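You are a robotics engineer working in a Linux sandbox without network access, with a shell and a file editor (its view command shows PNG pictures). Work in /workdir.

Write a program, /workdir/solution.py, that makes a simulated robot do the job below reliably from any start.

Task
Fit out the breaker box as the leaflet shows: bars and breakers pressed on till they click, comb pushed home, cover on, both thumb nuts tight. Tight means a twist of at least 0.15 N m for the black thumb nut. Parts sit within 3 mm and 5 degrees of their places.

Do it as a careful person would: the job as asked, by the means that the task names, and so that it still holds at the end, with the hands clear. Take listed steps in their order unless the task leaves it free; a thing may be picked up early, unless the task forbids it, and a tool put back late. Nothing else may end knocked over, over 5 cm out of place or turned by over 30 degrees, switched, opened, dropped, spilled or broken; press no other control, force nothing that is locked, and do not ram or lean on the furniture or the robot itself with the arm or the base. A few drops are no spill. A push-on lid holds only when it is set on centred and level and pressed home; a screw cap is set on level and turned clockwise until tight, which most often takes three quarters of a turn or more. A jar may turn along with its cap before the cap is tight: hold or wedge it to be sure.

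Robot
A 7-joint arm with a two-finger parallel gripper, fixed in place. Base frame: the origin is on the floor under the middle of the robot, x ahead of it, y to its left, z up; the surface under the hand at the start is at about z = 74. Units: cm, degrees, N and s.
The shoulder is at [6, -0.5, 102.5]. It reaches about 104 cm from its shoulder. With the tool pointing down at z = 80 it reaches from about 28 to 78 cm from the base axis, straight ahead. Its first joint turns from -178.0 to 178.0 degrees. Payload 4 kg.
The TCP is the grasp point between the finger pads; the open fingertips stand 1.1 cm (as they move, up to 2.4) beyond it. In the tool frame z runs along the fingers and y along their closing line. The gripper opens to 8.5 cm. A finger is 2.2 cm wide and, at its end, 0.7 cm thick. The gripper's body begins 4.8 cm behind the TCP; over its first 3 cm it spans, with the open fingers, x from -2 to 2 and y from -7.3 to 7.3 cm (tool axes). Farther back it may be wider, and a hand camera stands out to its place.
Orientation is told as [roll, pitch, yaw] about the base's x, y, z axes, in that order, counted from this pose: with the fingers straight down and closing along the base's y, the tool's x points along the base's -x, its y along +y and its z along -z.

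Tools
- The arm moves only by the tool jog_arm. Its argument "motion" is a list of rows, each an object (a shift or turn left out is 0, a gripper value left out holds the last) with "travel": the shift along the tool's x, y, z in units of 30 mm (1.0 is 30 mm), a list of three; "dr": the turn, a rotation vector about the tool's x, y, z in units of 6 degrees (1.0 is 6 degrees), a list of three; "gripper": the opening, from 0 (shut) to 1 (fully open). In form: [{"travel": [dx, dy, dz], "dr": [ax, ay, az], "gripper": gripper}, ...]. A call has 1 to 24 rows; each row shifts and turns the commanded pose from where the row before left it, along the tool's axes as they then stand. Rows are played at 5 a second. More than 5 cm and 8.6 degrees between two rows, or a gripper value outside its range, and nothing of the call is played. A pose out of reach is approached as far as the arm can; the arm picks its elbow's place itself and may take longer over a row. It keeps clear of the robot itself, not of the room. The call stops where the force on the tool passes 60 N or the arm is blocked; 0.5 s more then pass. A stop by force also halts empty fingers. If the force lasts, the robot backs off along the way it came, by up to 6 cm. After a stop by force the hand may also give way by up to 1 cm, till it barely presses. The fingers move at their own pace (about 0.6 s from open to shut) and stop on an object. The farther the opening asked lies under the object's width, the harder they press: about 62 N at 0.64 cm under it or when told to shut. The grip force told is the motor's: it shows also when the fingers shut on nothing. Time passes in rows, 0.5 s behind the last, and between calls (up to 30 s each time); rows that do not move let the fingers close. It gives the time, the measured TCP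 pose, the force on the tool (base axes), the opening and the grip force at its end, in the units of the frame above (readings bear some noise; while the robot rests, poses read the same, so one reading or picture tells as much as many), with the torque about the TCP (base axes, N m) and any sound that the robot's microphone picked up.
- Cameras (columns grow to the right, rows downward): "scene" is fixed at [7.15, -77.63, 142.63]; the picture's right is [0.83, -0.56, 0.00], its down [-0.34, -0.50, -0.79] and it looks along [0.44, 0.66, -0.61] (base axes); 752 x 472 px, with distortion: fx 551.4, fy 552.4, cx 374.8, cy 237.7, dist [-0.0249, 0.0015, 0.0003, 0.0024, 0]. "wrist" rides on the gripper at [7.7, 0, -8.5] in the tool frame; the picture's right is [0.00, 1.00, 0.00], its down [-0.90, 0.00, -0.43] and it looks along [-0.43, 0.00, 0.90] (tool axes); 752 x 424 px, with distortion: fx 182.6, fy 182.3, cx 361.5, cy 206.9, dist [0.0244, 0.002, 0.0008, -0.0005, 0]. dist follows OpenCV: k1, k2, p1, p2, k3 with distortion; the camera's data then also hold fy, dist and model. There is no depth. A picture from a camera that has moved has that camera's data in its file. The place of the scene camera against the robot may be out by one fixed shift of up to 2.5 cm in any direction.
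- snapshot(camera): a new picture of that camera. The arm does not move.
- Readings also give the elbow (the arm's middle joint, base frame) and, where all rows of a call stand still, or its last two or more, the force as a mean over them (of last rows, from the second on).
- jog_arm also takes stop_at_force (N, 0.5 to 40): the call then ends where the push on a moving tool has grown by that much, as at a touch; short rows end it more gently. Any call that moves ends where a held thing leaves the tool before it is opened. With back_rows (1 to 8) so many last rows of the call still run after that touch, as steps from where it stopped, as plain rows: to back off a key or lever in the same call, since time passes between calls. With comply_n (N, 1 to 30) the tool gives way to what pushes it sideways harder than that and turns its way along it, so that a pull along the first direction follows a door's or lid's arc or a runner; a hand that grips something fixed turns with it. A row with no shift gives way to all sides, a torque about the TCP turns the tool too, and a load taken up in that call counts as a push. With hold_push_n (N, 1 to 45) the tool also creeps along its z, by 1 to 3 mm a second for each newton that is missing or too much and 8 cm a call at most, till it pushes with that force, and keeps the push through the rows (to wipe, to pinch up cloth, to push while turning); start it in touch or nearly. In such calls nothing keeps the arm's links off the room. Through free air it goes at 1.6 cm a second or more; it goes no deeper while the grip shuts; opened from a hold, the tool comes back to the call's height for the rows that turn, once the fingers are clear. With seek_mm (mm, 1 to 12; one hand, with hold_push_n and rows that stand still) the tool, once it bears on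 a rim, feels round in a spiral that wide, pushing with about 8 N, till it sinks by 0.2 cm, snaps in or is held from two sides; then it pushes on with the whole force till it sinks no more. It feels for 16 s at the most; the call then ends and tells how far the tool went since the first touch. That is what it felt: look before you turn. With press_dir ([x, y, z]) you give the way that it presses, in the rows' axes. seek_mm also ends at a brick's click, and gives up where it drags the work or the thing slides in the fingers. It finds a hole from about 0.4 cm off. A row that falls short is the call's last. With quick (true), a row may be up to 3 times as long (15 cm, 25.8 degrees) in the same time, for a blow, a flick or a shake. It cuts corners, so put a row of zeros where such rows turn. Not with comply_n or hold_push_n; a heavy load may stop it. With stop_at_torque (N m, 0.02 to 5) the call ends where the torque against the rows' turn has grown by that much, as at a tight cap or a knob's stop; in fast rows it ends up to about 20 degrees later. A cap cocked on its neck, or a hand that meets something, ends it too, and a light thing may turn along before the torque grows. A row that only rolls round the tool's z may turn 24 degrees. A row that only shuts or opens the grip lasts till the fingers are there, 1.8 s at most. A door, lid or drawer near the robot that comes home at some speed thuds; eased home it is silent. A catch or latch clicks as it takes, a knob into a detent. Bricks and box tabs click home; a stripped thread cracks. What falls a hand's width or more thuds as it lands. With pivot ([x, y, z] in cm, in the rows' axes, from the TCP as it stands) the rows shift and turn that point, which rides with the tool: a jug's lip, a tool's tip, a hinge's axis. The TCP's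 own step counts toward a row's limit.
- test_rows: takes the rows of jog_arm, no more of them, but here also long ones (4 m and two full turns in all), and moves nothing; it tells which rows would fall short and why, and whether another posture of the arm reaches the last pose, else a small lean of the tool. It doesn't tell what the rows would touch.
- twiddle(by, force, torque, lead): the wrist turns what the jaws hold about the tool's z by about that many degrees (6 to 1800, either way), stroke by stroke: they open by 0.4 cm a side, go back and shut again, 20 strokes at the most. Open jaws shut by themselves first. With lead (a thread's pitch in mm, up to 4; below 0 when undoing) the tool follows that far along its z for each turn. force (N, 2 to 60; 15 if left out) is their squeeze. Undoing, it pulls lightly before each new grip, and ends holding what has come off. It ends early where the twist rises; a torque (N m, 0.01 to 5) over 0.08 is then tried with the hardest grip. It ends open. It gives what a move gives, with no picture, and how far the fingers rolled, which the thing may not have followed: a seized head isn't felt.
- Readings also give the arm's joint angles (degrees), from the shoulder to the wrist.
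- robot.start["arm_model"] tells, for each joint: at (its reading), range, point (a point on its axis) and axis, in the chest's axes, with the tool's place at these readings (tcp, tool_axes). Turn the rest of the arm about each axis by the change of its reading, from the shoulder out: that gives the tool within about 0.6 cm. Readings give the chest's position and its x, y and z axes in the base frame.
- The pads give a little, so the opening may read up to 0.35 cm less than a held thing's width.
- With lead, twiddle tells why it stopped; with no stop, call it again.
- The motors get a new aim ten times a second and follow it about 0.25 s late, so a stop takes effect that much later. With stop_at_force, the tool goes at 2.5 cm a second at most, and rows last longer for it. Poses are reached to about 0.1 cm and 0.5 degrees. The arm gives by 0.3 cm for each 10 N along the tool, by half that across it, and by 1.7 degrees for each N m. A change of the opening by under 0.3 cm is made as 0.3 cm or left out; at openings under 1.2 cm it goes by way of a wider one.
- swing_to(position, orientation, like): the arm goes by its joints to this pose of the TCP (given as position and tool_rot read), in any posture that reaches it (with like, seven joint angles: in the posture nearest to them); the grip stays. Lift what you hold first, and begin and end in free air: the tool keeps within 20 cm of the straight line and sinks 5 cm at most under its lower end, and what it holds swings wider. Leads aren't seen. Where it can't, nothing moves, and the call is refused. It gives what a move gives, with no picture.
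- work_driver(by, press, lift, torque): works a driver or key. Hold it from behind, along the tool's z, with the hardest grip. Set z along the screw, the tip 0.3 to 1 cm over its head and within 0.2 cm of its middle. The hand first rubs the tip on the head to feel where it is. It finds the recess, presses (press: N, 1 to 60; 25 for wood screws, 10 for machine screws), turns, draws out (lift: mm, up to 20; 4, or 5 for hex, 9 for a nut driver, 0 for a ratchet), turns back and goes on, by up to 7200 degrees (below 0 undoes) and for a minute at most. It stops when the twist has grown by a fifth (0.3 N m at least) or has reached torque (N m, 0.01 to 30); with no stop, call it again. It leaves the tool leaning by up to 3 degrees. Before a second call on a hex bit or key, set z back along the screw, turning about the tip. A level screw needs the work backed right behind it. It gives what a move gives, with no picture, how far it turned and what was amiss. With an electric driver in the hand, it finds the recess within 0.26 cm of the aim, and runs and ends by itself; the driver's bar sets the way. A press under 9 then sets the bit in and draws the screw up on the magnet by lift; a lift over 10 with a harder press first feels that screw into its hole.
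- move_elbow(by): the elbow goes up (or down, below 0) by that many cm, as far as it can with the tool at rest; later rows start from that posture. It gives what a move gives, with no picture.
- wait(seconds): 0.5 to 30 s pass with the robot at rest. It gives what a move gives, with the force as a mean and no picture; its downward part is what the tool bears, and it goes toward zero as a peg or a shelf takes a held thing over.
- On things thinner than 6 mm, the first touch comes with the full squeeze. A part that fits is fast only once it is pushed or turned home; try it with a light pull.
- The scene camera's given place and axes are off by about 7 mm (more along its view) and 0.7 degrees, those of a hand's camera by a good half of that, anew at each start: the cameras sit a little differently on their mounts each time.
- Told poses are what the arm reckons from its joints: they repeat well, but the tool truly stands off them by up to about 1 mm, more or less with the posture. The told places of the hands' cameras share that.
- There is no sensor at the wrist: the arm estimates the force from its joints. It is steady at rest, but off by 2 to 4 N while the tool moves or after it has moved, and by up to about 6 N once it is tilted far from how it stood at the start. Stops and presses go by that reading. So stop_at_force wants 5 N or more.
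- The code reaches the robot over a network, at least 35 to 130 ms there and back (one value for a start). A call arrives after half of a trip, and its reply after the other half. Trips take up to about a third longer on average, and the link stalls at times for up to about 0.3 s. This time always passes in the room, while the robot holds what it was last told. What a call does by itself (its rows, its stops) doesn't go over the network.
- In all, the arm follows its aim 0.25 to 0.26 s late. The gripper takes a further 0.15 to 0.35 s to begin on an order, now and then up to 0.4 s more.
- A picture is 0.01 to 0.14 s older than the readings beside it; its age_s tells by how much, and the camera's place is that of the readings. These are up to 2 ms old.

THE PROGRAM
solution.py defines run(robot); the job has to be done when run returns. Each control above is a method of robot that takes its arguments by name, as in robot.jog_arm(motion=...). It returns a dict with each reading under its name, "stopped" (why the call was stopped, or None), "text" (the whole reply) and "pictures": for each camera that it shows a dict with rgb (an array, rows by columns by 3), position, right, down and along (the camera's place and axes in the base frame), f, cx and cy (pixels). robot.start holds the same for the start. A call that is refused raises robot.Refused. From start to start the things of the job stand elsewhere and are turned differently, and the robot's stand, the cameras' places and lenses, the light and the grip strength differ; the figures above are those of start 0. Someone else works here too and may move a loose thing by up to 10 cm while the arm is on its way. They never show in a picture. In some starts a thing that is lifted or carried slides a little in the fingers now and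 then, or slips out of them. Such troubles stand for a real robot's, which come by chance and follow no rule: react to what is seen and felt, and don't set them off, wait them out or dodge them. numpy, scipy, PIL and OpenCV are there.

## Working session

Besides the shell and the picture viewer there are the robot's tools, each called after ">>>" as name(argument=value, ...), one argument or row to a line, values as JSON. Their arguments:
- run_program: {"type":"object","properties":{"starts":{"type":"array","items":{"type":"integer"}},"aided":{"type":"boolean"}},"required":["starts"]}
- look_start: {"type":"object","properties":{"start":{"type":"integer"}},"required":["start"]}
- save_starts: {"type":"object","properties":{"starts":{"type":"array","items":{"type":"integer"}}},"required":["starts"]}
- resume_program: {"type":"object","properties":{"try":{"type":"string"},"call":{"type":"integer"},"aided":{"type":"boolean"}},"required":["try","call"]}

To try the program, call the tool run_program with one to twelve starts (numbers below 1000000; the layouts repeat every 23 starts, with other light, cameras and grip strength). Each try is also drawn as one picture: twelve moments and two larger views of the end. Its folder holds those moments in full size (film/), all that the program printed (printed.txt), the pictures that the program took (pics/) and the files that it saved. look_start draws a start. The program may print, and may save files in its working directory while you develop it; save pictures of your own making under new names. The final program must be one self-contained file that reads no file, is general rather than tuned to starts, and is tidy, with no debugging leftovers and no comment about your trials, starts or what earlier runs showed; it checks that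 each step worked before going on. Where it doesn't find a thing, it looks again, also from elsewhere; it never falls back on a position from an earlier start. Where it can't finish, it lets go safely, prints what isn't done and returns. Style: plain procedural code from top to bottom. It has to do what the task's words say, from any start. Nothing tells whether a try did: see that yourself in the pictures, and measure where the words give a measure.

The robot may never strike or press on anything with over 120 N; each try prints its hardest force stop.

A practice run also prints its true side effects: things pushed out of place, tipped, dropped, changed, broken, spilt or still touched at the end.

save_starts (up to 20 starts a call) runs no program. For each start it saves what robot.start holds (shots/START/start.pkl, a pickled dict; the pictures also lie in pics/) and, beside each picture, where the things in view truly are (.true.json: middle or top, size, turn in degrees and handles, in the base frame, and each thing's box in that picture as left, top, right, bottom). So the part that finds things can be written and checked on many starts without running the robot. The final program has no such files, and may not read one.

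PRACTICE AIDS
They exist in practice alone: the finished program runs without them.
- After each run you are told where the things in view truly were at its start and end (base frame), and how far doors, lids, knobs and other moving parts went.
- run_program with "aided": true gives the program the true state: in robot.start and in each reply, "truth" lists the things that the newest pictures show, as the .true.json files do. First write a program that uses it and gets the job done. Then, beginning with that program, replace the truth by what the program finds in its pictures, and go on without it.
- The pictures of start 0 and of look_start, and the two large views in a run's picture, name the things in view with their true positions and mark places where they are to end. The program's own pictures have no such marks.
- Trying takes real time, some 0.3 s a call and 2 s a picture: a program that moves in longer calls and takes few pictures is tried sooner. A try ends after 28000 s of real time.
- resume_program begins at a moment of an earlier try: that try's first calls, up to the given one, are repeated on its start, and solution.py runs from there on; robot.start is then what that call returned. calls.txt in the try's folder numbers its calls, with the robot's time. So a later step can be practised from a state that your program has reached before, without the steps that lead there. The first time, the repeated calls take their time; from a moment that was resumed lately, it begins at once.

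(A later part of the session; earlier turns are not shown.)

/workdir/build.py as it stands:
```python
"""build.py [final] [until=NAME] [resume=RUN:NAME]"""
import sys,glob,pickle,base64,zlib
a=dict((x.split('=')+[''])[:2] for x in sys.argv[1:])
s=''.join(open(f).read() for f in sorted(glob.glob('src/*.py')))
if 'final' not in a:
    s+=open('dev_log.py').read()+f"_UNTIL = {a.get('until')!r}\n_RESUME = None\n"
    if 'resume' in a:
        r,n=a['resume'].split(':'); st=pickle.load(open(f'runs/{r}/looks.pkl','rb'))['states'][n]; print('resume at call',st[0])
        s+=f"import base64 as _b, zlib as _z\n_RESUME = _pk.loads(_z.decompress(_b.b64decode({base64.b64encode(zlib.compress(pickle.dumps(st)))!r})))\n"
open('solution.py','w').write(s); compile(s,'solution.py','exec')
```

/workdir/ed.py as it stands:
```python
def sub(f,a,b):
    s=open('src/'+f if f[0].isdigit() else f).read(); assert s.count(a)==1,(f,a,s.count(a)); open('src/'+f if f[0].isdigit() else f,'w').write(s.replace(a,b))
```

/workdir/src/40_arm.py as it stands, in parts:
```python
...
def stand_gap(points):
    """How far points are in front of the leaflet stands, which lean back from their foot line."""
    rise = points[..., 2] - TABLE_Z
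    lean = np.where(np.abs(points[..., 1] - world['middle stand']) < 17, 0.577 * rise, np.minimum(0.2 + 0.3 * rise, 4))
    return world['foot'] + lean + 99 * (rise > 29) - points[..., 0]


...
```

```bash
cd /workdir; export OMP_NUM_THREADS=1 OPENBLAS_NUM_THREADS=1; python - <<'E'
from ed import sub
sub('40_arm.py',"np.minimum(0.2 + 0.3 * rise, 4)","np.minimum(0.2 + 0.4 * rise, 4)")
E
python p1.py | tail -1; python build.py; (timeout 560 python fake.py 24 > /tmp/fk_out.txt 2>&1 &) ; timeout 500 python tp.py 0; sleep 100; tail -5 /tmp/fk_out.txt; tail -30 /tmp/fk/log.txt | cut -c1-160
```

```text
earth leakage unit 175.43450681416596
24 8 blubar w2.2 t0r70>t0r-85@57,-5 | blubar w5.6 t40r5>t50r-112@58,-24 | grebar w5.6 t35r94>t55r-42@64,33 | com w1.3k t13r66>S | cov w1.4 t8r-43>S
26 10 blubar w5.6 t0r-40>t0r89@59,35 | blubar w5.6 t55r-92>t35r103@59,37 | grebar w5.6 t0r-29>t0r-97@57,42 | grebar w5.6 t55r85>t35r80@53,44 | earlea w4.5 t40r-102>t50r-83@65,27 | cov w1.4 t8r-60>S
28 16 blubar w5.6 t0r-68>t0r110@52,44 | blubar w5.6 t55r108>t35r5@52,43 | grebar w5.6 t55r-12>t35r109@55,48 | blabre w4.5 t0r-108>t0r-45@50,50 | maiswi w4.5 t0r-4>t0r-23@52,41 | maiswi w4.5 t55r-23>t35r-97@58,44 | earlea w4.5 t0r-116>t0r50@66,30 | earlea w4.5 t35r51>t55r109@61,30 | com w1.3 t25r50>S
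30 7 blubar w5.6 t15r-15>t15r96@57,45 | blubar w5.6 t55r-85>t35r94@53,46 | grebar w2.2 t0r-48>t0r41@59,40 | grebar w5.6 t55r-50>t35r82@55,43
37 11 blubar w2.2 t0r32>t0r-73@56,-2 | blubar w5.6 t40r17>t50r88@57,35 | grebar w2.2 t0r100>t0r31@64,35 | grebar w5.6 t55r-60>t35r104@61,37 | earlea w4.5 t55r-3>t35r-108@61,39 | com w1.3 t15r62>S | cov w1.4 t15r-66>S
43 9 blubar w5.6 t0r-17>t0r-102@66,33 | blubar w5.6 t35r80>t55r106@63,35 | grebar w5.6 t15r-12>t15r96@66,30 | grebar w5.6 t50r-86>t40r94@62,31 | maiswi w3.5 t15r-4>t15r-25@65,31 | earlea w3.5 t15r-35>t15r-26@64,31 | cov w1.4 t15r-50>S
 345   374 ===== cover
 347   374 GRIP cover w1.4 at 61 -46 81 t8 r-43 > seat t8 r98
 351   379 look#49 True cover q0.68/397 d[0.04 -0.03 0.00 /-0.0 0.0 -0.2] 
 353   383 lower 0.00 F 0 0 0 xy 0.00 0.00
 354   384 shut 1.4
 358   390 look#50 True cover* q0.77/393 d[-0.00 0.02 -0.00 /0.1 -0.0 0.0]  | base q0.87/198 d[-0.01 -0.00 0.00 /0.0 -0.0 -0.0] 
 360   394 lower -0.00 F 0 0 0 xy 0.00 -0.00
 362   394 look#51 True cover* q0.79/391 d[-0.00 -0.00 -0.00 /0.0 0.0 -0.0]  | base q0.87/180 d[-0.01 0.01 0.00 /0.0 0.0 0.1] 
 365   397 lower -0.00 F 0 0 0 xy 0.00 -0.00
 368   399 shut 0.0
 370   403 lower -0.00 F 0 0 0 xy 0.00 0.00
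 373   407 lower -0.00 F 0 0 0 xy 0.00 -0.00
 374   408 ===== first nut
 376   408 GRIP first nut w2.5 at 67 -25 77 t0 r-100 > seat t0 r-1
 381   416 look#52 True first nut q0.68/24 d[-0.01 -0.01 0.00 /-0.0 0.0 -0.0] 
 383   421 lower 0.00 F 0 0 0 xy 0.00 0.00
 384   422 shut 2.48
 388   427 look#53 True first nut* q0.78/23 d[-0.02 -0.03 0.00 /-0.0 0.0 -0.0]  | base q0.61/564 d[0.00 0.01 0.00 /0.0 0.0 0.0] 
 390   430 lower -0.00 F 0 0 0 xy 0.00 -0.00
 392   430 look#54 True first nut* q0.70/24 d[-0.00 0.00 0.00 /-0.0 0.0 -0.0]  | base q0.60/621 d[-0.00 0.01 0.00 /0.0 0.0 -0.1] 
 395   433 lower -0.00 F 0 0 0 xy 0.00 -0.00
 396   433 twiddle {'by': 1080, 'lead': 1, 'torque': 0.3} None None None [60.80942728911772, 0.7716041808449486, 82.69066977962335] [0.00589052841840542, -0.004
 397   433 twiddle {'by': 1080, 'lead': 1, 'torque': 0.3} rose to the torque asked for None None [60.80942728911772, 0.7716041808449486, 82.69066977962335] [0.0
 399   435 ===== second nut
 401   435 GRIP second nut w2.5 at 56 -11 77 t0 r11 > seat t0 r-76
 405   437 look#55 True second nut q0.68/23 d[0.02 -0.01 0.00 /0.0 -0.0 0.0] 
 407   442 lower 0.00 F 0 0 0 xy 0.00 0.00
 408   443 shut 2.48
 412   448 look#56 True second nut* q0.81/24 d[0.03 -0.01 0.00 /0.0 -0.0 -0.0]  | base q0.55/325 d[-0.16 0.03 0.00 /0.0 -0.0 0.1] 
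 414   450 lower 0.00 F 0 0 0 xy 0.00 0.00
```

>>> run_program(
  starts=[31,55,33,35,38,41,45,1,13,5,21,42],
  aided=true,
)

```text
start 31: the program ran to its end; ended at 847 s after 446 calls; force stops 0; side effects: none; picture: runs/025_start31/film.png
truly, at the start (base frame, cm): breaker box base middle [68.5, 1.0, 77.8], turned -90.0 degrees; orange comb busbar middle [61.8, 49.6, 74.8], turned -93.0 degrees; breaker box cover middle [66.3, -33.8, 76.7], turned -95.0 degrees; red main switch middle [71.9, 18.0, 77.5], turned -95.0 degrees; earth leakage unit middle [71.8, 26.5, 77.5], turned -95.0 degrees; white breaker middle [60.4, 26.8, 77.5], turned -102.0 degrees; grey breaker middle [59.5, 18.0, 77.5], turned -82.0 degrees; grey breaker middle [60.7, 36.1, 77.5], turned -76.0 degrees; black breaker middle [59.9, 22.2, 77.5], turned -93.0 degrees; blue neutral bar middle [56.0, 46.5, 74.7], turned -122.0 degrees; green earth bar middle [69.7, 40.1, 74.7], turned -10.0 degrees; black thumb nut middle [56.8, 10.3, 74.7], turned 165.0 degrees; black thumb nut middle [71.3, -15.5, 74.7], turned 109.0 degrees
truly, at the end (base frame, cm): breaker box base middle [68.6, 1.1, 77.8], turned -91.0 degrees; breaker box cover middle [68.6, 1.2, 78.5], turned -91.0 degrees; red main switch middle [68.7, 6.6, 78.3], turned -91.0 degrees; earth leakage unit middle [68.7, 2.9, 78.3], turned -91.0 degrees; white breaker middle [68.6, 0.1, 78.3], turned -91.0 degrees; grey breaker middle [68.6, -3.6, 78.3], turned -91.0 degrees; grey breaker middle [68.6, -1.7, 78.3], turned -91.0 degrees; black breaker middle [68.6, -5.4, 78.3], turned -91.0 degrees; black thumb nut middle [56.8, 10.3, 74.7], turned 165.0 degrees; black thumb nut middle [62.3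, 10.8, 80.9], turned 71.0 degrees; leaflet middle [88.8, 1.4, 87.3], turned -90.0 degrees
Trying again: the place for the blue bar was not free
Stopped: the first nut does not get tight
Not done: first nut, second nut

start 55: the program ran to its end; ended at 954 s after 545 calls; force stops 0; side effects: none; picture: runs/025_start55/film.png
truly, at the start (base frame, cm): breaker box base middle [63.5, -9.0, 77.8], turned -90.0 degrees; orange comb busbar middle [66.3, 34.0, 74.8], turned 127.0 degrees; breaker box cover middle [61.3, -39.9, 76.7], turned -95.0 degrees; red main switch middle [66.9, 9.2, 77.5], turned -87.0 degrees; earth leakage unit middle [67.4, 14.6, 77.5], turned -91.0 degrees; white breaker middle [54.3, 16.9, 77.5], turned -95.0 degrees; grey breaker middle [57.1, 8.2, 77.5], turned -104.0 degrees; grey breaker middle [55.6, 25.1, 77.5], turned -94.0 degrees; black breaker middle [57.0, 12.5, 77.5], turned -90.0 degrees; blue neutral bar middle [61.9, 45.2, 74.7], turned -178.0 degrees; green earth bar middle [55.1, 31.8, 74.7], turned -148.0 degrees; black thumb nut middle [50.9, 1.4, 74.7], turned 103.0 degrees; black thumb nut middle [52.9, -23.7, 74.7], turned 86.0 degrees
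truly, at the end (base frame, cm): breaker box base middle [63.6, -9.0, 77.8], turned -91.0 degrees; breaker box cover middle [63.6, -9.0, 78.5], turned -90.0 degrees; red main switch middle [63.6, -3.4, 78.3], turned -91.0 degrees; earth leakage unit middle [63.6, -7.1, 78.3], turned -91.0 degrees; white breaker middle [63.6, -9.9, 78.3], turned -90.0 degrees; grey breaker middle [63.5, -13.6, 78.3], turned -90.0 degrees; grey breaker middle [63.6, -11.8, 78.3], turned -91.0 degrees; black breaker middle [63.5, -15.5, 78.3], turned -91.0 degrees; black thumb nut middle [50.9, 1.4, 74.7], turned 103.0 degrees; black thumb nut middle [57.3, 0.8, 80.9], turned -81.0 degrees; leaflet middle [83.4, -10.3, 87.3], turned -90.0 degrees
Trying again: the first nut did not go on its stud
Trying again: the first nut did not go on its stud
Stopped: the first nut does not get tight
Not done: first nut, second nut

start 33: the program ran to its end; ended at 903 s after 523 calls; force stops 0; side effects: none; picture: runs/025_start33/film.png
truly, at the start (base frame, cm): breaker box base middle [58.5, -14.0, 77.8], turned -90.0 degrees; orange comb busbar middle [62.0, 23.9, 74.8], turned -90.0 degrees; breaker box cover middle [55.3, -47.0, 76.7], turned -78.0 degrees; red main switch middle [62.5, 0.9, 77.5], turned -99.0 degrees; earth leakage unit middle [61.3, 11.4, 75.8], turned -124.0 degrees; white breaker middle [50.8, 14.1, 77.5], turned -89.0 degrees; grey breaker middle [52.2, 1.8, 77.5], turned -88.0 degrees; grey breaker middle [52.3, 18.3, 77.5], turned -94.0 degrees; black breaker middle [49.2, 10.3, 77.5], turned -86.0 degrees; blue neutral bar middle [49.1, 23.5, 74.7], turned 37.0 degrees; green earth bar middle [55.0, 31.1, 74.7], turned 44.0 degrees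; black thumb nut middle [45.9, -19.6, 74.7], turned -61.0 degrees; black thumb nut middle [46.8, -15.0, 74.7], turned -172.0 degrees
truly, at the end (base frame, cm): breaker box base middle [58.5, -14.0, 77.8], turned -90.0 degrees; breaker box cover middle [58.4, -14.0, 78.5], turned -90.0 degrees; red main switch middle [58.4, -8.5, 78.3], turned -90.0 degrees; earth leakage unit middle [58.5, -12.2, 78.3], turned -90.0 degrees; white breaker middle [58.5, -15.0, 78.3], turned -90.0 degrees; grey breaker middle [58.5, -16.8, 78.3], turned -90.0 degrees; grey breaker middle [58.5, -18.7, 78.3], turned -90.0 degrees; black breaker middle [58.5, -20.5, 78.3], turned -90.0 degrees; black thumb nut middle [45.9, -19.6, 74.7], turned -61.0 degrees; black thumb nut middle [52.0, -4.4, 81.1], turned 158.0 degrees; leaflet middle [77.4, -14.0, 87.3], turned -90.0 degrees
Trying again: the first nut did not go on its stud
Stopped: the first nut does not get tight
Not done: first nut, second nut

start 35: the program ran to its end; ended at 1173 s after 694 calls; force stops 0; side effects: none; picture: runs/025_start35/film.png
truly, at the start (base frame, cm): breaker box base middle [57.1, -0.2, 77.8], turned -90.0 degrees; orange comb busbar middle [52.5, 43.0, 74.8], turned 1.0 degrees; breaker box cover middle [55.5, -34.3, 76.7], turned -92.0 degrees; red main switch middle [62.0, 16.9, 77.5], turned -87.0 degrees; earth leakage unit middle [61.9, 24.5, 77.5], turned -88.0 degrees; white breaker middle [53.1, 29.4, 77.5], turned -85.0 degrees; grey breaker middle [51.4, 14.6, 77.5], turned -106.0 degrees; grey breaker middle [54.2, 34.7, 77.5], turned -86.0 degrees; black breaker middle [50.1, 20.0, 77.5], turned -83.0 degrees; blue neutral bar middle [53.6,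 54.4, 74.7], turned -176.0 degrees; green earth bar middle [62.6, 47.4, 74.7], turned -73.0 degrees; black thumb nut middle [45.5, 4.3, 74.7], turned 53.0 degrees; black thumb nut middle [53.4, -18.6, 74.7], turned 69.0 degrees
truly, at the end (base frame, cm): breaker box base middle [57.2, -0.2, 77.8], turned -91.0 degrees; breaker box cover middle [57.2, -0.1, 78.5], turned -91.0 degrees; red main switch middle [57.3, 5.4, 78.3], turned -91.0 degrees; earth leakage unit middle [57.2, 1.7, 78.3], turned -91.0 degrees; white breaker middle [57.2, -1.1, 78.3], turned -90.0 degrees; grey breaker middle [57.2, -4.8, 78.3], turned -90.0 degrees; grey breaker middle [57.2, -2.9, 78.3], turned -91.0 degrees; black breaker middle [57.1, -6.6, 78.3], turned -91.0 degrees; black thumb nut middle [45.5, 4.3, 74.7], turned 53.0 degrees; black thumb nut middle [50.9, 9.6, 80.8], turned 4.0 degrees; leaflet middle [78.6, 1.5, 87.3], turned -91.0 degrees
Trying again: the first nut did not go on its stud
Trying again: the first nut did not go on its stud
Trying again: the first nut did not go on its stud
Trying again: the first nut did not go on its stud
Trying again: the first nut did not go on its stud
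Stopped: the first nut does not get tight
Not done: first nut, second nut

start 38: the program ran to its end; ended at 1151 s after 702 calls; force stops 0; side effects: none; picture: runs/025_start38/film.png
truly, at the start (base frame, cm): breaker box base middle [62.0, -8.5, 77.8], turned -88.0 degrees; orange comb busbar middle [59.8, 27.7, 74.8], turned -2.0 degrees; breaker box cover middle [60.8, -50.9, 76.7], turned -92.0 degrees; red main switch middle [68.2, 7.2, 77.5], turned -92.0 degrees; earth leakage unit middle [67.0, 15.9, 77.5], turned -79.0 degrees; white breaker middle [56.7, 16.9, 77.5], turned -88.0 degrees; grey breaker middle [58.4, 8.2, 77.5], turned -103.0 degrees; grey breaker middle [61.1, 22.4, 77.5], turned -88.0 degrees; black breaker middle [56.1, 12.8, 77.5], turned -93.0 degrees; blue neutral bar middle [57.4, 36.9, 74.7], turned 63.0 degrees; green earth bar middle [67.2, 40.5, 74.7], turned -3.0 degrees; black thumb nut middle [66.9, -26.2, 74.7], turned -67.0 degrees; black thumb nut middle [50.4, -6.5, 74.7], turned 77.0 degrees; leaflet middle [82.4, -9.0, 87.3], turned -90.0 degrees
truly, at the end (base frame, cm): breaker box base middle [62.1, -8.6, 77.8], turned -88.0 degrees; breaker box cover middle [62.1, -8.5, 78.5], turned -88.0 degrees; red main switch middle [61.9, -3.0, 78.3], turned -88.0 degrees; earth leakage unit middle [62.0, -6.7, 78.3], turned -88.0 degrees; white breaker middle [62.1, -9.5, 78.3], turned -88.0 degrees; grey breaker middle [62.1, -11.3, 78.3], turned -88.0 degrees; grey breaker middle [62.2, -13.2, 78.3], turned -88.0 degrees; black breaker middle [62.3, -15.0, 78.3], turned -88.0 degrees; black thumb nut middle [55.3, 0.9, 81.0], turned 155.0 degrees; black thumb nut middle [50.4,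 -6.5, 74.7], turned 77.0 degrees; leaflet middle [82.4, -9.0, 87.3], turned -90.0 degrees
Trying again: the fingers missed the green bar
Trying again: it slipped out of the fingers
Trying again: the first nut did not go on its stud
Trying again: the first nut did not go on its stud
Trying again: the first nut did not go on its stud
Trying again: the first nut did not go on its stud
Stopped: the first nut does not get tight
Not done: first nut, second nut

start 41: the program ran to its end; ended at 406 s after 263 calls; force stops 0; side effects: none; picture: runs/025_start41/film.png
truly, at the start (base frame, cm): breaker box base middle [58.5, 1.0, 77.8], turned -90.0 degrees; orange comb busbar middle [64.0, 42.3, 74.8], turned -82.0 degrees; breaker box cover middle [56.0, -37.9, 76.7], turned -90.0 degrees; red main switch middle [62.2, 16.7, 77.5], turned -84.0 degrees; earth leakage unit middle [62.3, 23.0, 77.5], turned -99.0 degrees; white breaker middle [55.5, 28.7, 77.5], turned -95.0 degrees; grey breaker middle [50.9, 15.9, 77.5], turned -76.0 degrees; grey breaker middle [53.1, 33.4, 77.5], turned -91.0 degrees; black breaker middle [51.1, 23.9, 77.5], turned -96.0 degrees; blue neutral bar middle [53.2, 53.5, 74.7], turned 82.0 degrees; green earth bar middle [55.0, 38.5, 74.7], turned 145.0 degrees; black thumb nut middle [51.9, -18.7, 74.7], turned -32.0 degrees; black thumb nut middle [46.8, 6.8, 74.7], turned 130.0 degrees; leaflet middle [77.4, 1.0, 87.3], turned -90.0 degrees
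truly, at the end (base frame, cm): breaker box base middle [58.5, 1.0, 77.8], turned -90.0 degrees; orange comb busbar middle [64.0, 42.3, 74.8], turned -82.0 degrees; breaker box cover middle [56.0, -37.9, 76.7], turned -90.0 degrees; red main switch middle [58.5, 6.2, 78.3], turned -89.0 degrees; earth leakage unit middle [62.3, 23.0, 77.5], turned -99.0 degrees; white breaker middle [55.5, 28.7, 77.5], turned -95.0 degrees; grey breaker middle [50.9, 15.9, 77.5], turned -76.0 degrees; grey breaker middle [53.1, 33.4, 77.5], turned -91.0 degrees; black breaker middle [51.1, 23.9, 77.5], turned -96.0 degrees; blue neutral bar middle [64.7, 5.5, 76.3], turned -90.0 degrees; green earth bar middle [64.7, -2.5, 76.3], turned -90.0 degrees; black thumb nut middle [51.9, -18.7, 74.7], turned -32.0 degrees; black thumb nut middle [46.8, 6.8, 74.7], turned 130.0 degrees; leaflet middle [77.6, -44.0, 87.3], turned 90.0 degrees
Trying again: it slipped out of the fingers
Stopped: not found: main switch
Not done: main switch, earth leakage unit, white breaker, first grey breaker, second grey breaker, black breaker, comb, cover, first nut, second nut

start 45: the program ran to its end; ended at 1661 s after 1136 calls; force stops 0; side effects: none; picture: runs/025_start45/film.png
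truly, at the start (base frame, cm): breaker box base middle [58.5, -9.0, 77.8], turned -90.0 degrees; orange comb busbar middle [53.2, 44.2, 74.8], turned -43.0 degrees; breaker box cover middle [58.5, -40.0, 76.7], turned -90.0 degrees; red main switch middle [62.0, 8.7, 77.5], turned -79.0 degrees; earth leakage unit middle [61.2, 22.3, 75.8], turned 126.0 degrees; white breaker middle [51.1, 19.9, 77.5], turned -85.0 degrees; grey breaker middle [51.3, 8.1, 77.5], turned -97.0 degrees; grey breaker middle [49.6, 24.1, 77.5], turned -95.0 degrees; black breaker middle [51.6, 13.2, 77.5], turned -89.0 degrees; blue neutral bar middle [48.9, 30.2, 74.7], turned 160.0 degrees; green earth bar middle [63.6, 33.2, 74.7], turned 95.0 degrees; black thumb nut middle [44.3, -8.7, 74.7], turned 60.0 degrees; black thumb nut middle [54.9, -25.8, 74.7], turned -25.0 degrees; leaflet middle [77.6, 36.0, 87.3], turned 90.0 degrees
truly, at the end (base frame, cm): breaker box base middle [58.5, -9.0, 77.8], turned -90.0 degrees; breaker box cover middle [58.5, -8.9, 78.5], turned -90.0 degrees; red main switch middle [58.5, -3.5, 78.3], turned -90.0 degrees; earth leakage unit middle [58.5, -7.2, 78.3], turned -90.0 degrees; white breaker middle [58.5, -9.9, 78.3], turned -90.0 degrees; grey breaker middle [58.5, -13.6, 78.3], turned -90.0 degrees; grey breaker middle [58.5, -11.8, 78.3], turned -90.0 degrees; black breaker middle [58.5, -15.5, 78.3], turned -90.0 degrees; black thumb nut middle [44.3, -8.7, 74.7], turned 60.0 degrees; black thumb nut middle [52.9, 5.2, 74.7], turned -57.0 degrees; leaflet middle [77.4, -9.0, 87.3], turned -90.0 degrees; leaflet middle [77.6, 36.0, 87.3], turned 90.0 degrees
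Trying again: the first nut did not go on its stud
Trying again: the first nut did not go on its stud
Trying again: the first nut did not go on its stud
Trying again: the first nut did not go on its stud
Trying again: the first nut did not go on its stud
Trying again: the first nut did not go on its stud
Trying again: the first nut did not go on its stud
Trying again: the first nut did not go on its stud
Trying again: the first nut did not go on its stud
Trying again: the first nut did not go on its stud
Trying again: the first nut did not go on its stud
Trying again: the first nut did not go on its stud
Trying again: the first nut did not go on its stud
Stopped: too many setbacks with the first nut
Not done: first nut, second nut

start 1: the program ran to its end; ended at 236 s after 141 calls; force stops 0; side effects: cu neutral on the floor; picture: runs/025_start1/film.png
truly, at the start (base frame, cm): breaker box base middle [68.5, -9.0, 77.8], turned -90.0 degrees; orange comb busbar middle [75.0, 29.0, 74.8], turned -93.0 degrees; breaker box cover middle [65.2, -45.8, 76.7], turned 100.0 degrees; red main switch middle [71.9, 8.6, 77.5], turned -94.0 degrees; earth leakage unit middle [73.5, 15.0, 77.5], turned -90.0 degrees; white breaker middle [60.7, 17.4, 77.5], turned -93.0 degrees; grey breaker middle [60.2, 7.7, 77.5], turned -80.0 degrees; grey breaker middle [63.0, 23.8, 77.5], turned -118.0 degrees; black breaker middle [62.2, 12.7, 77.5], turned -89.0 degrees; blue neutral bar middle [56.3, -1.4, 74.7], turned 68.0 degrees; green earth bar middle [68.6, 36.5, 74.7], turned -147.0 degrees; black thumb nut middle [56.0, -11.3, 74.7], turned 175.0 degrees; black thumb nut middle [67.5, -24.9, 74.7], turned 18.0 degrees
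truly, at the end (base frame, cm): breaker box base middle [67.5, -9.0, 77.8], turned -90.0 degrees; orange comb busbar middle [75.0, 29.0, 74.8], turned -93.0 degrees; breaker box cover middle [65.2, -45.8, 76.7], turned 100.0 degrees; red main switch middle [71.9, 8.6, 77.5], turned -94.0 degrees; earth leakage unit middle [73.5, 15.0, 77.5], turned -90.0 degrees; white breaker middle [60.7, 17.4, 77.5], turned -93.0 degrees; grey breaker middle [60.2, 7.7, 77.5], turned -80.0 degrees; grey breaker middle [63.0, 23.8, 77.5], turned -118.0 degrees; black breaker middle [62.2, 12.7, 77.5], turned -89.0 degrees; blue neutral bar middle [92.4, 14.2, 1.1], turned 13.0 degrees; green earth bar middle [68.6, 36.5, 74.7], turned -147.0 degrees; black thumb nut middle [56.0, -11.3, 74.7], turned 175.0 degrees; black thumb nut middle [67.5, -24.9, 74.7], turned 18.0 degrees; leaflet middle [87.6, -54.0, 87.3], turned 90.0 degrees
Trying again: it slipped out of the fingers
Stopped: no way to take the blue bar
Not done: blue bar, green bar, main switch, earth leakage unit, white breaker, first grey breaker, second grey breaker, black breaker, comb, cover, first nut, second nut

start 13: the program ran to its end; ended at 1142 s after 683 calls; force stops 0; side effects: none; picture: runs/025_start13/film.png
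truly, at the start (base frame, cm): breaker box base middle [63.5, -4.0, 77.8], turned -90.0 degrees; orange comb busbar middle [67.9, 42.7, 74.8], turned -113.0 degrees; breaker box cover middle [60.4, -36.3, 76.7], turned -87.0 degrees; red main switch middle [66.8, 10.9, 77.5], turned -92.0 degrees; earth leakage unit middle [67.7, 21.3, 75.8], turned -18.0 degrees; white breaker middle [55.2, 22.1, 77.5], turned -85.0 degrees; grey breaker middle [56.6, 11.9, 77.5], turned -70.0 degrees; grey breaker middle [62.7, 29.4, 77.5], turned -84.0 degrees; black breaker middle [57.1, 18.3, 77.5], turned -87.0 degrees; blue neutral bar middle [53.9, 27.0, 74.7], turned 174.0 degrees; green earth bar middle [53.0, 43.8, 74.7], turned 125.0 degrees; black thumb nut middle [68.0, -21.1, 74.7], turned -96.0 degrees; black thumb nut middle [51.2, -3.5, 74.7], turned -52.0 degrees; leaflet middle [82.4, -4.0, 87.3], turned -90.0 degrees
truly, at the end (base frame, cm): breaker box base middle [63.5, -4.0, 77.8], turned -90.0 degrees; breaker box cover middle [63.5, -4.0, 78.5], turned -90.0 degrees; red main switch middle [63.6, 1.5, 78.3], turned -90.0 degrees; earth leakage unit middle [63.6, -2.2, 78.3], turned -90.0 degrees; white breaker middle [63.5, -4.9, 78.3], turned -90.0 degrees; grey breaker middle [63.5, -6.8, 78.3], turned -90.0 degrees; grey breaker middle [63.5, -8.6, 78.3], turned -90.0 degrees; black breaker middle [63.5, -10.5, 78.3], turned -90.0 degrees; black thumb nut middle [68.0, -21.1, 74.7], turned -96.0 degrees; black thumb nut middle [57.2, 5.7, 80.8], turned 97.0 degrees; leaflet middle [82.4, -4.0, 87.3], turned -90.0 degrees
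Trying again: it slipped out of the fingers
Trying again: the first nut did not go on its stud
Trying again: the first nut did not go on its stud
Trying again: the first nut did not go on its stud
Stopped: the first nut does not get tight
Not done: first nut, second nut

start 5: the program ran to its end; ended at 850 s after 503 calls; force stops 0; side effects: none; picture: runs/025_start5/film.png
truly, at the start (base frame, cm): breaker box base middle [63.5, 6.0, 77.8], turned -90.0 degrees; orange comb busbar middle [67.4, 50.5, 74.8], turned -93.0 degrees; breaker box cover middle [59.4, -19.4, 76.7], turned -90.0 degrees; red main switch middle [65.0, 24.0, 75.8], turned 165.0 degrees; earth leakage unit middle [67.1, 32.4, 75.8], turned 60.0 degrees; white breaker middle [56.7, 33.7, 77.5], turned -73.0 degrees; grey breaker middle [56.7, 20.6, 77.5], turned -102.0 degrees; grey breaker middle [64.6, 40.6, 77.5], turned -67.0 degrees; black breaker middle [56.8, 26.3, 77.5], turned -83.0 degrees; blue neutral bar middle [55.2, 41.8, 74.7], turned 60.0 degrees; green earth bar middle [59.5, 52.6, 74.7], turned -60.0 degrees; black thumb nut middle [52.1, 4.7, 74.7], turned 166.0 degrees; black thumb nut middle [51.8, 14.1, 74.7], turned 3.0 degrees
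truly, at the end (base frame, cm): breaker box base middle [63.5, 6.0, 77.8], turned -90.0 degrees; breaker box cover middle [63.5, 6.1, 78.5], turned -90.0 degrees; red main switch middle [63.5, 11.5, 78.3], turned -90.0 degrees; earth leakage unit middle [63.5, 7.8, 78.3], turned -90.0 degrees; white breaker middle [63.5, 5.1, 78.3], turned -90.0 degrees; grey breaker middle [63.5, 3.2, 78.3], turned -90.0 degrees; grey breaker middle [63.5, 1.4, 78.3], turned -90.0 degrees; black breaker middle [63.5, -0.5, 78.3], turned -90.0 degrees; black thumb nut middle [75.2, 27.4, 75.2], turned -152.0 degrees; black thumb nut middle [51.8, 14.1, 74.7], turned 3.0 degrees; leaflet middle [83.7, 4.9, 87.3], turned -91.0 degrees
Stopped: the first nut does not get tight
Not done: first nut, second nut

start 21: the program ran to its end; ended at 1241 s after 554 calls; force stops 0; side effects: none; picture: runs/025_start21/film.png
truly, at the start (base frame, cm): breaker box base middle [68.5, 6.0, 77.8], turned -90.0 degrees; orange comb busbar middle [73.5, 43.9, 74.8], turned -89.0 degrees; breaker box cover middle [65.9, -25.8, 76.7], turned -91.0 degrees; red main switch middle [71.9, 24.3, 77.5], turned -87.0 degrees; earth leakage unit middle [71.9, 29.8, 77.5], turned -93.0 degrees; white breaker middle [61.9, 33.1, 77.5], turned -81.0 degrees; grey breaker middle [60.9, 22.8, 77.5], turned -85.0 degrees; grey breaker middle [64.8, 40.4, 77.5], turned -69.0 degrees; black breaker middle [61.5, 27.7, 77.5], turned -98.0 degrees; blue neutral bar middle [57.0, 49.0, 74.7], turned -108.0 degrees; green earth bar middle [73.1, 55.8, 74.7], turned 1.0 degrees; black thumb nut middle [57.0, -11.1, 74.7], turned 159.0 degrees; black thumb nut middle [56.5, 9.5, 74.7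], turned -142.0 degrees
truly, at the end (base frame, cm): breaker box base middle [68.5, 6.0, 77.8], turned -90.0 degrees; breaker box cover middle [68.4, 6.1, 78.5], turned -90.0 degrees; red main switch middle [68.5, 11.5, 78.3], turned -90.0 degrees; earth leakage unit middle [68.5, 7.8, 78.3], turned -90.0 degrees; white breaker middle [68.5, 5.0, 78.3], turned -90.0 degrees; grey breaker middle [68.5, 1.3, 78.3], turned -90.0 degrees; grey breaker middle [68.5, 3.2, 78.3], turned -90.0 degrees; black breaker middle [68.5, -0.5, 78.3], turned -90.0 degrees; black thumb nut middle [62.1, 15.7, 80.5], turned -129.0 degrees; black thumb nut middle [74.9, -3.7, 80.5], turned 48.0 degrees; leaflet middle [87.4, 6.0, 87.3], turned -90.0 degrees; leaflet middle [87.6, -39.0, 87.3], turned 90.0 degrees
Trying again: the first nut did not go on its stud

start 42: the program ran to its end; ended at 768 s after 411 calls; force stops 0; side effects: none; picture: runs/025_start42/film.png
truly, at the start (base frame, cm): breaker box base middle [54.4, -9.5, 77.8], turned 95.0 degrees; orange comb busbar middle [64.1, 28.3, 74.8], turned -86.0 degrees; breaker box cover middle [55.4, -42.7, 76.7], turned -82.0 degrees; red main switch middle [62.5, 7.2, 77.5], turned -77.0 degrees; earth leakage unit middle [62.0, 13.8, 77.5], turned -86.0 degrees; white breaker middle [52.1, 17.6, 77.5], turned -90.0 degrees; grey breaker middle [49.5, 8.8, 77.5], turned -87.0 degrees; grey breaker middle [55.9, 23.3, 77.5], turned -90.0 degrees; black breaker middle [51.9, 13.8, 77.5], turned -88.0 degrees; blue neutral bar middle [48.1, 25.6, 74.7], turned -88.0 degrees; green earth bar middle [58.7, 36.4, 74.7], turned -103.0 degrees; black thumb nut middle [50.4, -27.7, 74.7],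 turned -81.0 degrees; black thumb nut middle [63.5, -24.6, 74.7], turned -145.0 degrees
truly, at the end (base frame, cm): breaker box base middle [54.4, -9.5, 77.8], turned 95.0 degrees; breaker box cover middle [54.5, -9.6, 78.5], turned 95.0 degrees; red main switch middle [54.9, -15.0, 78.3], turned 95.0 degrees; earth leakage unit middle [54.6, -11.3, 78.3], turned 95.0 degrees; white breaker middle [54.4, -8.6, 78.3], turned 95.0 degrees; grey breaker middle [54.2, -6.7, 78.3], turned 95.0 degrees; grey breaker middle [54.0, -4.9, 78.3], turned 95.0 degrees; black breaker middle [53.9, -3.0, 78.3], turned 95.0 degrees; black thumb nut middle [50.4, -27.7, 74.7], turned -81.0 degrees; black thumb nut middle [59.2, -31.7, 74.7], turned -52.0 degrees; leaflet middle [78.6, -8.1, 87.3], turned -89.0 degrees; leaflet middle [77.6, -54.0, 87.3], turned 90.0 degrees
Stopped: the first nut does not get tight
Not done: first nut, second nut
```

```bash
cd /workdir
for s in 21 31 33; do echo "== $s"; sed -n '/===== first nut/,$p' runs/025_start$s/log.txt | cut -c1-230 | head -48; done
```

```text
== 21
 402   642 ===== first nut
 404   642 GRIP first nut w2.5 at 57 -11 77 t0 r-109 > seat t0 r-14
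 409   652 look#53 True first nut q0.66/24 d[0.13 0.04 0.00 /0.0 -0.0 0.0] err[0.06 0.17 0.00]
 411   657 lower -0.03 F 0 -1 3 xy -0.02 -0.05
 412   658 shut 2.43
 417   668 look#54 True first nut* q0.76/22 d[0.21 0.32 -0.43 /7.4 -4.3 -0.0] err[-0.46 0.08 -0.44] | base q0.80/554 d[-0.05 0.01 0.00 /-0.0 -0.0 0.1] err[0.05 0.11 0.01 0]
 419   674 lower -0.01 F -1 -2 3 xy 0.10 -0.01
 421   675 look#55 True first nut* q0.82/23 d[0.03 0.04 -0.01 /-0.0 0.0 0.0] err[-0.39 0.11 -0.47] | base q0.82/660 d[0.01 -0.03 0.00 /-0.0 -0.0 0.1] err[0.01 0.10 0.01 0]
 424   682 lower 1.00 F 0 -2 3 xy -0.07 -0.03
 427   685 lower 1.01 F 0 -1 2 xy -0.03 0.00
 430   688 lower 1.00 F 1 -2 4 xy -0.02 -0.03
 433   690 lower 1.01 F -1 -1 1 xy -0.03 0.01
 436   694 lower 0.96 F -1 -0 2 xy -0.02 0.00
 439   697 lower 1.00 F -2 -1 2 xy 0.04 -0.01
 442   700 lower 0.99 F -2 -2 3 xy 0.02 -0.02
 445   703 lower 0.98 F 0 -2 1 xy -0.03 0.04
 448   706 lower 1.00 F -1 -2 3 xy -0.03 -0.06
 449   707 PRINT Trying again: the first nut did not go on its stud
 454   712 look#56 True first nut* q0.74/23 d[-0.06 0.02 0.00 /0.0 -0.0 -0.0] err[0.02 -0.31 -0.53]
 455   718 lower -0.02 F 2 -1 3 xy 0.04 0.03
 459   721 GRIP first nut w2.5 at 60 20 77 t0 r71 > seat t0 r-14
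 463   724 look#57 True first nut q0.68/25 d[-0.24 -0.36 0.00 /0.0 -0.0 0.0] err[-0.02 0.03 0.00]
 465   730 lower -0.00 F -0 1 2 xy 0.02 0.03
 466   731 shut 2.4
 470   737 look#58 True first nut* q0.79/21 d[0.25 0.32 -0.31 /5.3 -3.0 0.0] err[-0.40 0.06 -0.28] | base q0.80/553 d[-0.09 -0.04 0.00 /-0.0 -0.0 -0.1] err[0.04 0.11 0.02 0]
 472   743 lower 0.03 F -0 -2 1 xy 0.01 0.05
 474   744 look#59 True first nut* q0.80/23 d[-0.04 -0.10 0.01 /0.0 -0.0 0.0] err[-0.26 0.14 -0.34] | base q0.82/565 d[-0.00 0.02 0.00 /-0.0 -0.0 0.0] err[0.06 0.12 0.02 0]
 477   751 lower 1.16 F -0 -2 1 xy 0.01 -0.00
 480   754 lower 1.14 F -2 -1 2 xy -0.02 -0.00
 483   756 lower 1.13 F -0 0 1 xy -0.03 0.01
 486   760 lower 1.17 F -1 -1 1 xy -0.02 0.01
 489   762 lower 1.13 F -1 -1 2 xy 0.03 -0.00
 492   766 lower 1.16 F 0 -1 2 xy -0.08 0.04
 495   769 lower 1.09 F -1 -0 2 xy 0.01 0.01
 498   772 lower -0.01 F -1 1 1 xy -0.09 0.16
 499   834 twiddle {'by': 1080, 'lead': 1, 'torque': 0.3} None 900.0 6 [61.87, 15.71, 82.5] [-0.2, -6.3, 0.3] [-0.19, -0.04, -0.08]
 500   897 twiddle {'by': 1080, 'lead': 1, 'torque': 0.3} None 528.0 7 [61.86, 15.68, 82.31] [-0.9, -5.6, 14.0] [-0.28, 0.02, 0.05]
 501   965 twiddle {'by': 1080, 'lead': 1, 'torque': 0.3} None 547.0 7 [61.9, 15.71, 82.36] [2.8, 4.7, -142.9] [-0.11, 0.22, -0.11]
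 502   981 twiddle {'by': 1080, 'lead': 1, 'torque': 0.3} the twist at the wrist rose to the torque asked for 91.0 3 [61.93, 15.75, 82.29] [-3.9, 2.3, 116.0] [-0.05, 0.0, -0.07]
 504   983 ===== second nut
 506   983 GRIP second nut w2.5 at 57 10 77 t0 r-10 > seat t0 r-87
 510   988 look#60 True second nut q0.66/24 d[-0.04 -0.09 0.00 /0.0 0.0 0.0] err[-0.02 0.10 0.00]
 512   995 lower -0.07 F -0 -2 2 xy -0.03 0.01
 513   996 shut 2.4
 517  1002 look#61 True second nut* q0.79/22 d[-0.53 0.05 -0.46 /-0.0 4.2 -0.0] err[0.07 0.56 -0.48] | base q0.66/332 d[-0.16 -0.06 0.00 /-0.0 -0.0 0.3] err[-0.10 0.24 0.02 0]
 519  1006 lower -0.10 F -0 0 3 xy -0.03 0.05
 521  1007 look#62 True second nut* q0.79/22 d[-0.04 -0.00 -0.00 /-0.0 0.0 0.0] err[0.09 0.54 -0.54] | base q0.68/312 d[-0.01 -0.01 0.00 /-0.0 -0.0 -0.2] err[-0.11 0.25 0.02 -0]
 524  1011 lower 0.95 F -1 0 3 xy -0.05 0.02
== 31
 398   691 ===== first nut
 400   691 GRIP first nut w2.5 at 71 -15 77 t0 r-108 > seat t0 r-10
 404   696 look#52 True first nut q0.70/24 d[-0.05 0.04 0.00 /0.0 -0.0 0.0] err[-0.04 0.14 0.00]
 406   702 lower -0.05 F -2 -1 1 xy -0.07 -0.03
 407   703 shut 2.48
 412   712 look#53 True first nut* q0.75/23 d[0.25 0.32 -0.19 /8.7 -5.0 0.0] err[-0.40 0.02 -0.28] | base q0.78/574 d[0.12 0.05 0.00 /-0.0 -0.0 -0.1] err[-0.07 0.12 0.01 -0]
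 414   719 lower -0.08 F 1 0 2 xy 0.05 0.06
 416   720 look#54 True first nut* q0.70/24 d[0.00 -0.03 0.00 /0.0 -0.0 -0.0] err[-0.30 0.09 -0.24] | base q0.78/683 d[0.01 0.01 0.00 /-0.0 -0.0 0.1] err[-0.06 0.11 0.01 0]
 419   727 lower 1.27 F -0 2 -0 xy 0.02 0.01
 422   730 lower 1.23 F -1 -1 -0 xy 0.03 0.03
 425   734 lower 1.26 F 1 1 1 xy 0.03 0.00
 428   736 lower 1.27 F -0 1 1 xy -0.01 0.01
 431   740 lower 1.00 F 1 -0 -1 xy -0.08 -0.01
 434   743 lower 1.25 F 3 -1 2 xy 0.10 -0.01
 437   746 lower 1.20 F 1 -2 1 xy 0.01 0.01
 440   750 lower 0.20 F 0 1 0 xy -0.05 0.12
 441   812 twiddle {'by': 1080, 'lead': 1, 'torque': 0.3} None 730.0 7 [61.59, 10.77, 83.52] [1.4, -10.3, -10.3] [0.16, 0.25, 0.27]
 442   839 twiddle {'by': 1080, 'lead': 1, 'torque': 0.3} the grip shut on nothing 95.0 2 [61.52, 10.78, 84.1] [-8.4, 6.2, 128.1] [-0.04, -0.07, 0.2]
 443   842 twiddle {'by': 1080, 'lead': 1, 'torque': 0.3} the jaws are shut, and hold nothing 0.0 0 [61.53, 10.78, 84.1] [-8.5, 6.2, 128.1] [-0.06, -0.08, 0.2]
 444   844 twiddle {'by': 1080, 'lead': 1, 'torque': 0.3} the jaws are shut, and hold nothing 0.0 0 [61.53, 10.78, 84.1] [-8.5, 6.2, 128.1] [-0.06, -0.09, 0.19]
 444   844 PRINT Stopped: the first nut does not get tight
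 444   844 PRINT Not done: first nut, second nut
 446   847 END real 2996 cpu 110
== 33
 425   741 ===== first nut
 427   741 GRIP first nut w2.5 at 47 -15 77 t0 r18 > seat t0 r-86
 431   748 look#55 True first nut q0.66/23 d[-0.01 0.02 0.00 /-0.0 0.0 -0.0] err[-0.17 0.05 0.00]
 433   756 lower -0.05 F 0 1 1 xy 0.01 0.01
 434   757 shut 2.46
 438   764 look#56 True first nut* q0.79/22 d[-0.49 -0.07 -0.49 /0.1 8.3 -0.0] err[-0.10 0.57 -0.50] | base q0.79/558 d[-0.05 -0.04 0.00 /0.0 0.0 -0.0] err[-0.14 0.06 0.01 -0]
 440   769 lower 0.01 F -1 2 0 xy -0.03 0.03
 442   770 look#57 True first nut* q0.82/23 d[0.02 -0.03 0.00 /0.0 0.0 -0.0] err[-0.05 0.49 -0.57] | base q0.80/567 d[0.01 -0.02 0.00 /0.0 0.0 0.0] err[-0.16 0.05 0.01 -0]
 445   776 lower 0.95 F -0 1 1 xy -0.05 0.03
 448   780 lower 0.96 F 0 1 1 xy -0.01 -0.05
 451   783 lower 0.89 F 0 1 0 xy -0.01 0.05
 454   786 lower 0.92 F 0 1 2 xy -0.03 0.02
 457   790 lower 0.93 F 1 2 2 xy -0.01 -0.00
 460   793 lower 0.95 F -0 2 1 xy 0.02 -0.05
 463   797 lower 0.89 F 1 2 1 xy -0.01 -0.00
 466   800 lower 0.91 F 1 2 1 xy -0.03 0.03
 469   804 lower 0.90 F 0 1 2 xy 0.07 -0.12
 470   804 PRINT Trying again: the first nut did not go on its stud
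 475   808 look#58 True first nut* q0.74/24 d[0.01 0.01 0.00 /-0.0 0.0 0.0] err[0.01 0.43 -0.66]
 476   815 lower -0.02 F 0 1 -0 xy -0.03 -0.05
 480   818 GRIP first nut w2.5 at 51 1 77 t0 r74 > seat t0 r-55
 485   826 look#59 True first nut q0.64/25 d[0.18 0.13 0.00 /-0.0 -0.0 -0.0] err[-0.07 -0.11 0.00]
 487   833 lower 0.01 F 0 1 1 xy 0.07 -0.05
 488   834 shut 2.46
 492   841 look#60 True first nut* q0.77/22 d[0.64 0.03 -0.48 /-0.0 -7.6 -0.0] err[-0.33 0.48 -0.46] | base q0.84/447 d[-0.00 -0.07 0.00 /-0.0 0.0 -0.0] err[-0.17 0.03 0.02 -0]
 494   847 lower -0.02 F 0 1 -0 xy -0.04 -0.01
 496   848 look#61 True first nut* q0.80/22 d[-0.02 0.01 0.00 /-0.0 0.0 -0.0] err[-0.36 0.43 -0.60] | base q0.82/471 d[0.01 -0.00 0.00 /-0.0 0.0 -0.1] err[-0.18 0.02 0.02 -0]
 499   854 lower 0.90 F -0 2 -0 xy -0.04 -0.04
 502   857 lower 0.91 F -0 2 2 xy -0.07 0.06
 505   861 lower 0.90 F -0 1 0 xy 0.02 -0.01
 508   864 lower 0.90 F -0 1 0 xy 0.01 -0.01
 511   868 lower 0.88 F 0 1 0 xy 0.04 -0.03
 514   871 lower 0.87 F 1 1 1 xy 0.00 0.04
 517   874 lower 0.67 F -0 2 0 xy 0.01 0.07
 518   894 twiddle {'by': 1080, 'lead': 1, 'torque': 0.3} the grip shut on nothing 150.0 2 [52.01, -3.73, 84.26] [3.9, 6.7, 149.8] [-0.48, 0.17, 0.04]
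 519   896 twiddle {'by': 1080, 'lead': 1, 'torque': 0.3} the jaws are shut, and hold nothing 0.0 0 [52.06, -3.73, 84.27] [3.9, 6.8, 149.8] [-0.5, 0.15, 0.05]
 520   898 twiddle {'by': 1080, 'lead': 1, 'torque': 0.3} the jaws are shut, and hold nothing 0.0 0 [52.05, -3.73, 84.27] [3.9, 6.8, 149.8] [-0.49, 0.17, 0.05]
 521   900 twiddle {'by': 1080, 'lead': 1, 'torque': 0.3} the jaws are shut, and hold nothing 0.0 0 [52.05, -3.73, 84.27] [3.9, 6.8, 149.8] [-0.47, 0.18, 0.05]
 521   900 PRINT Stopped: the first nut does not get tight
 521   900 PRINT Not done: first nut, second nut
 523   903 END real 3116 cpu 128
```

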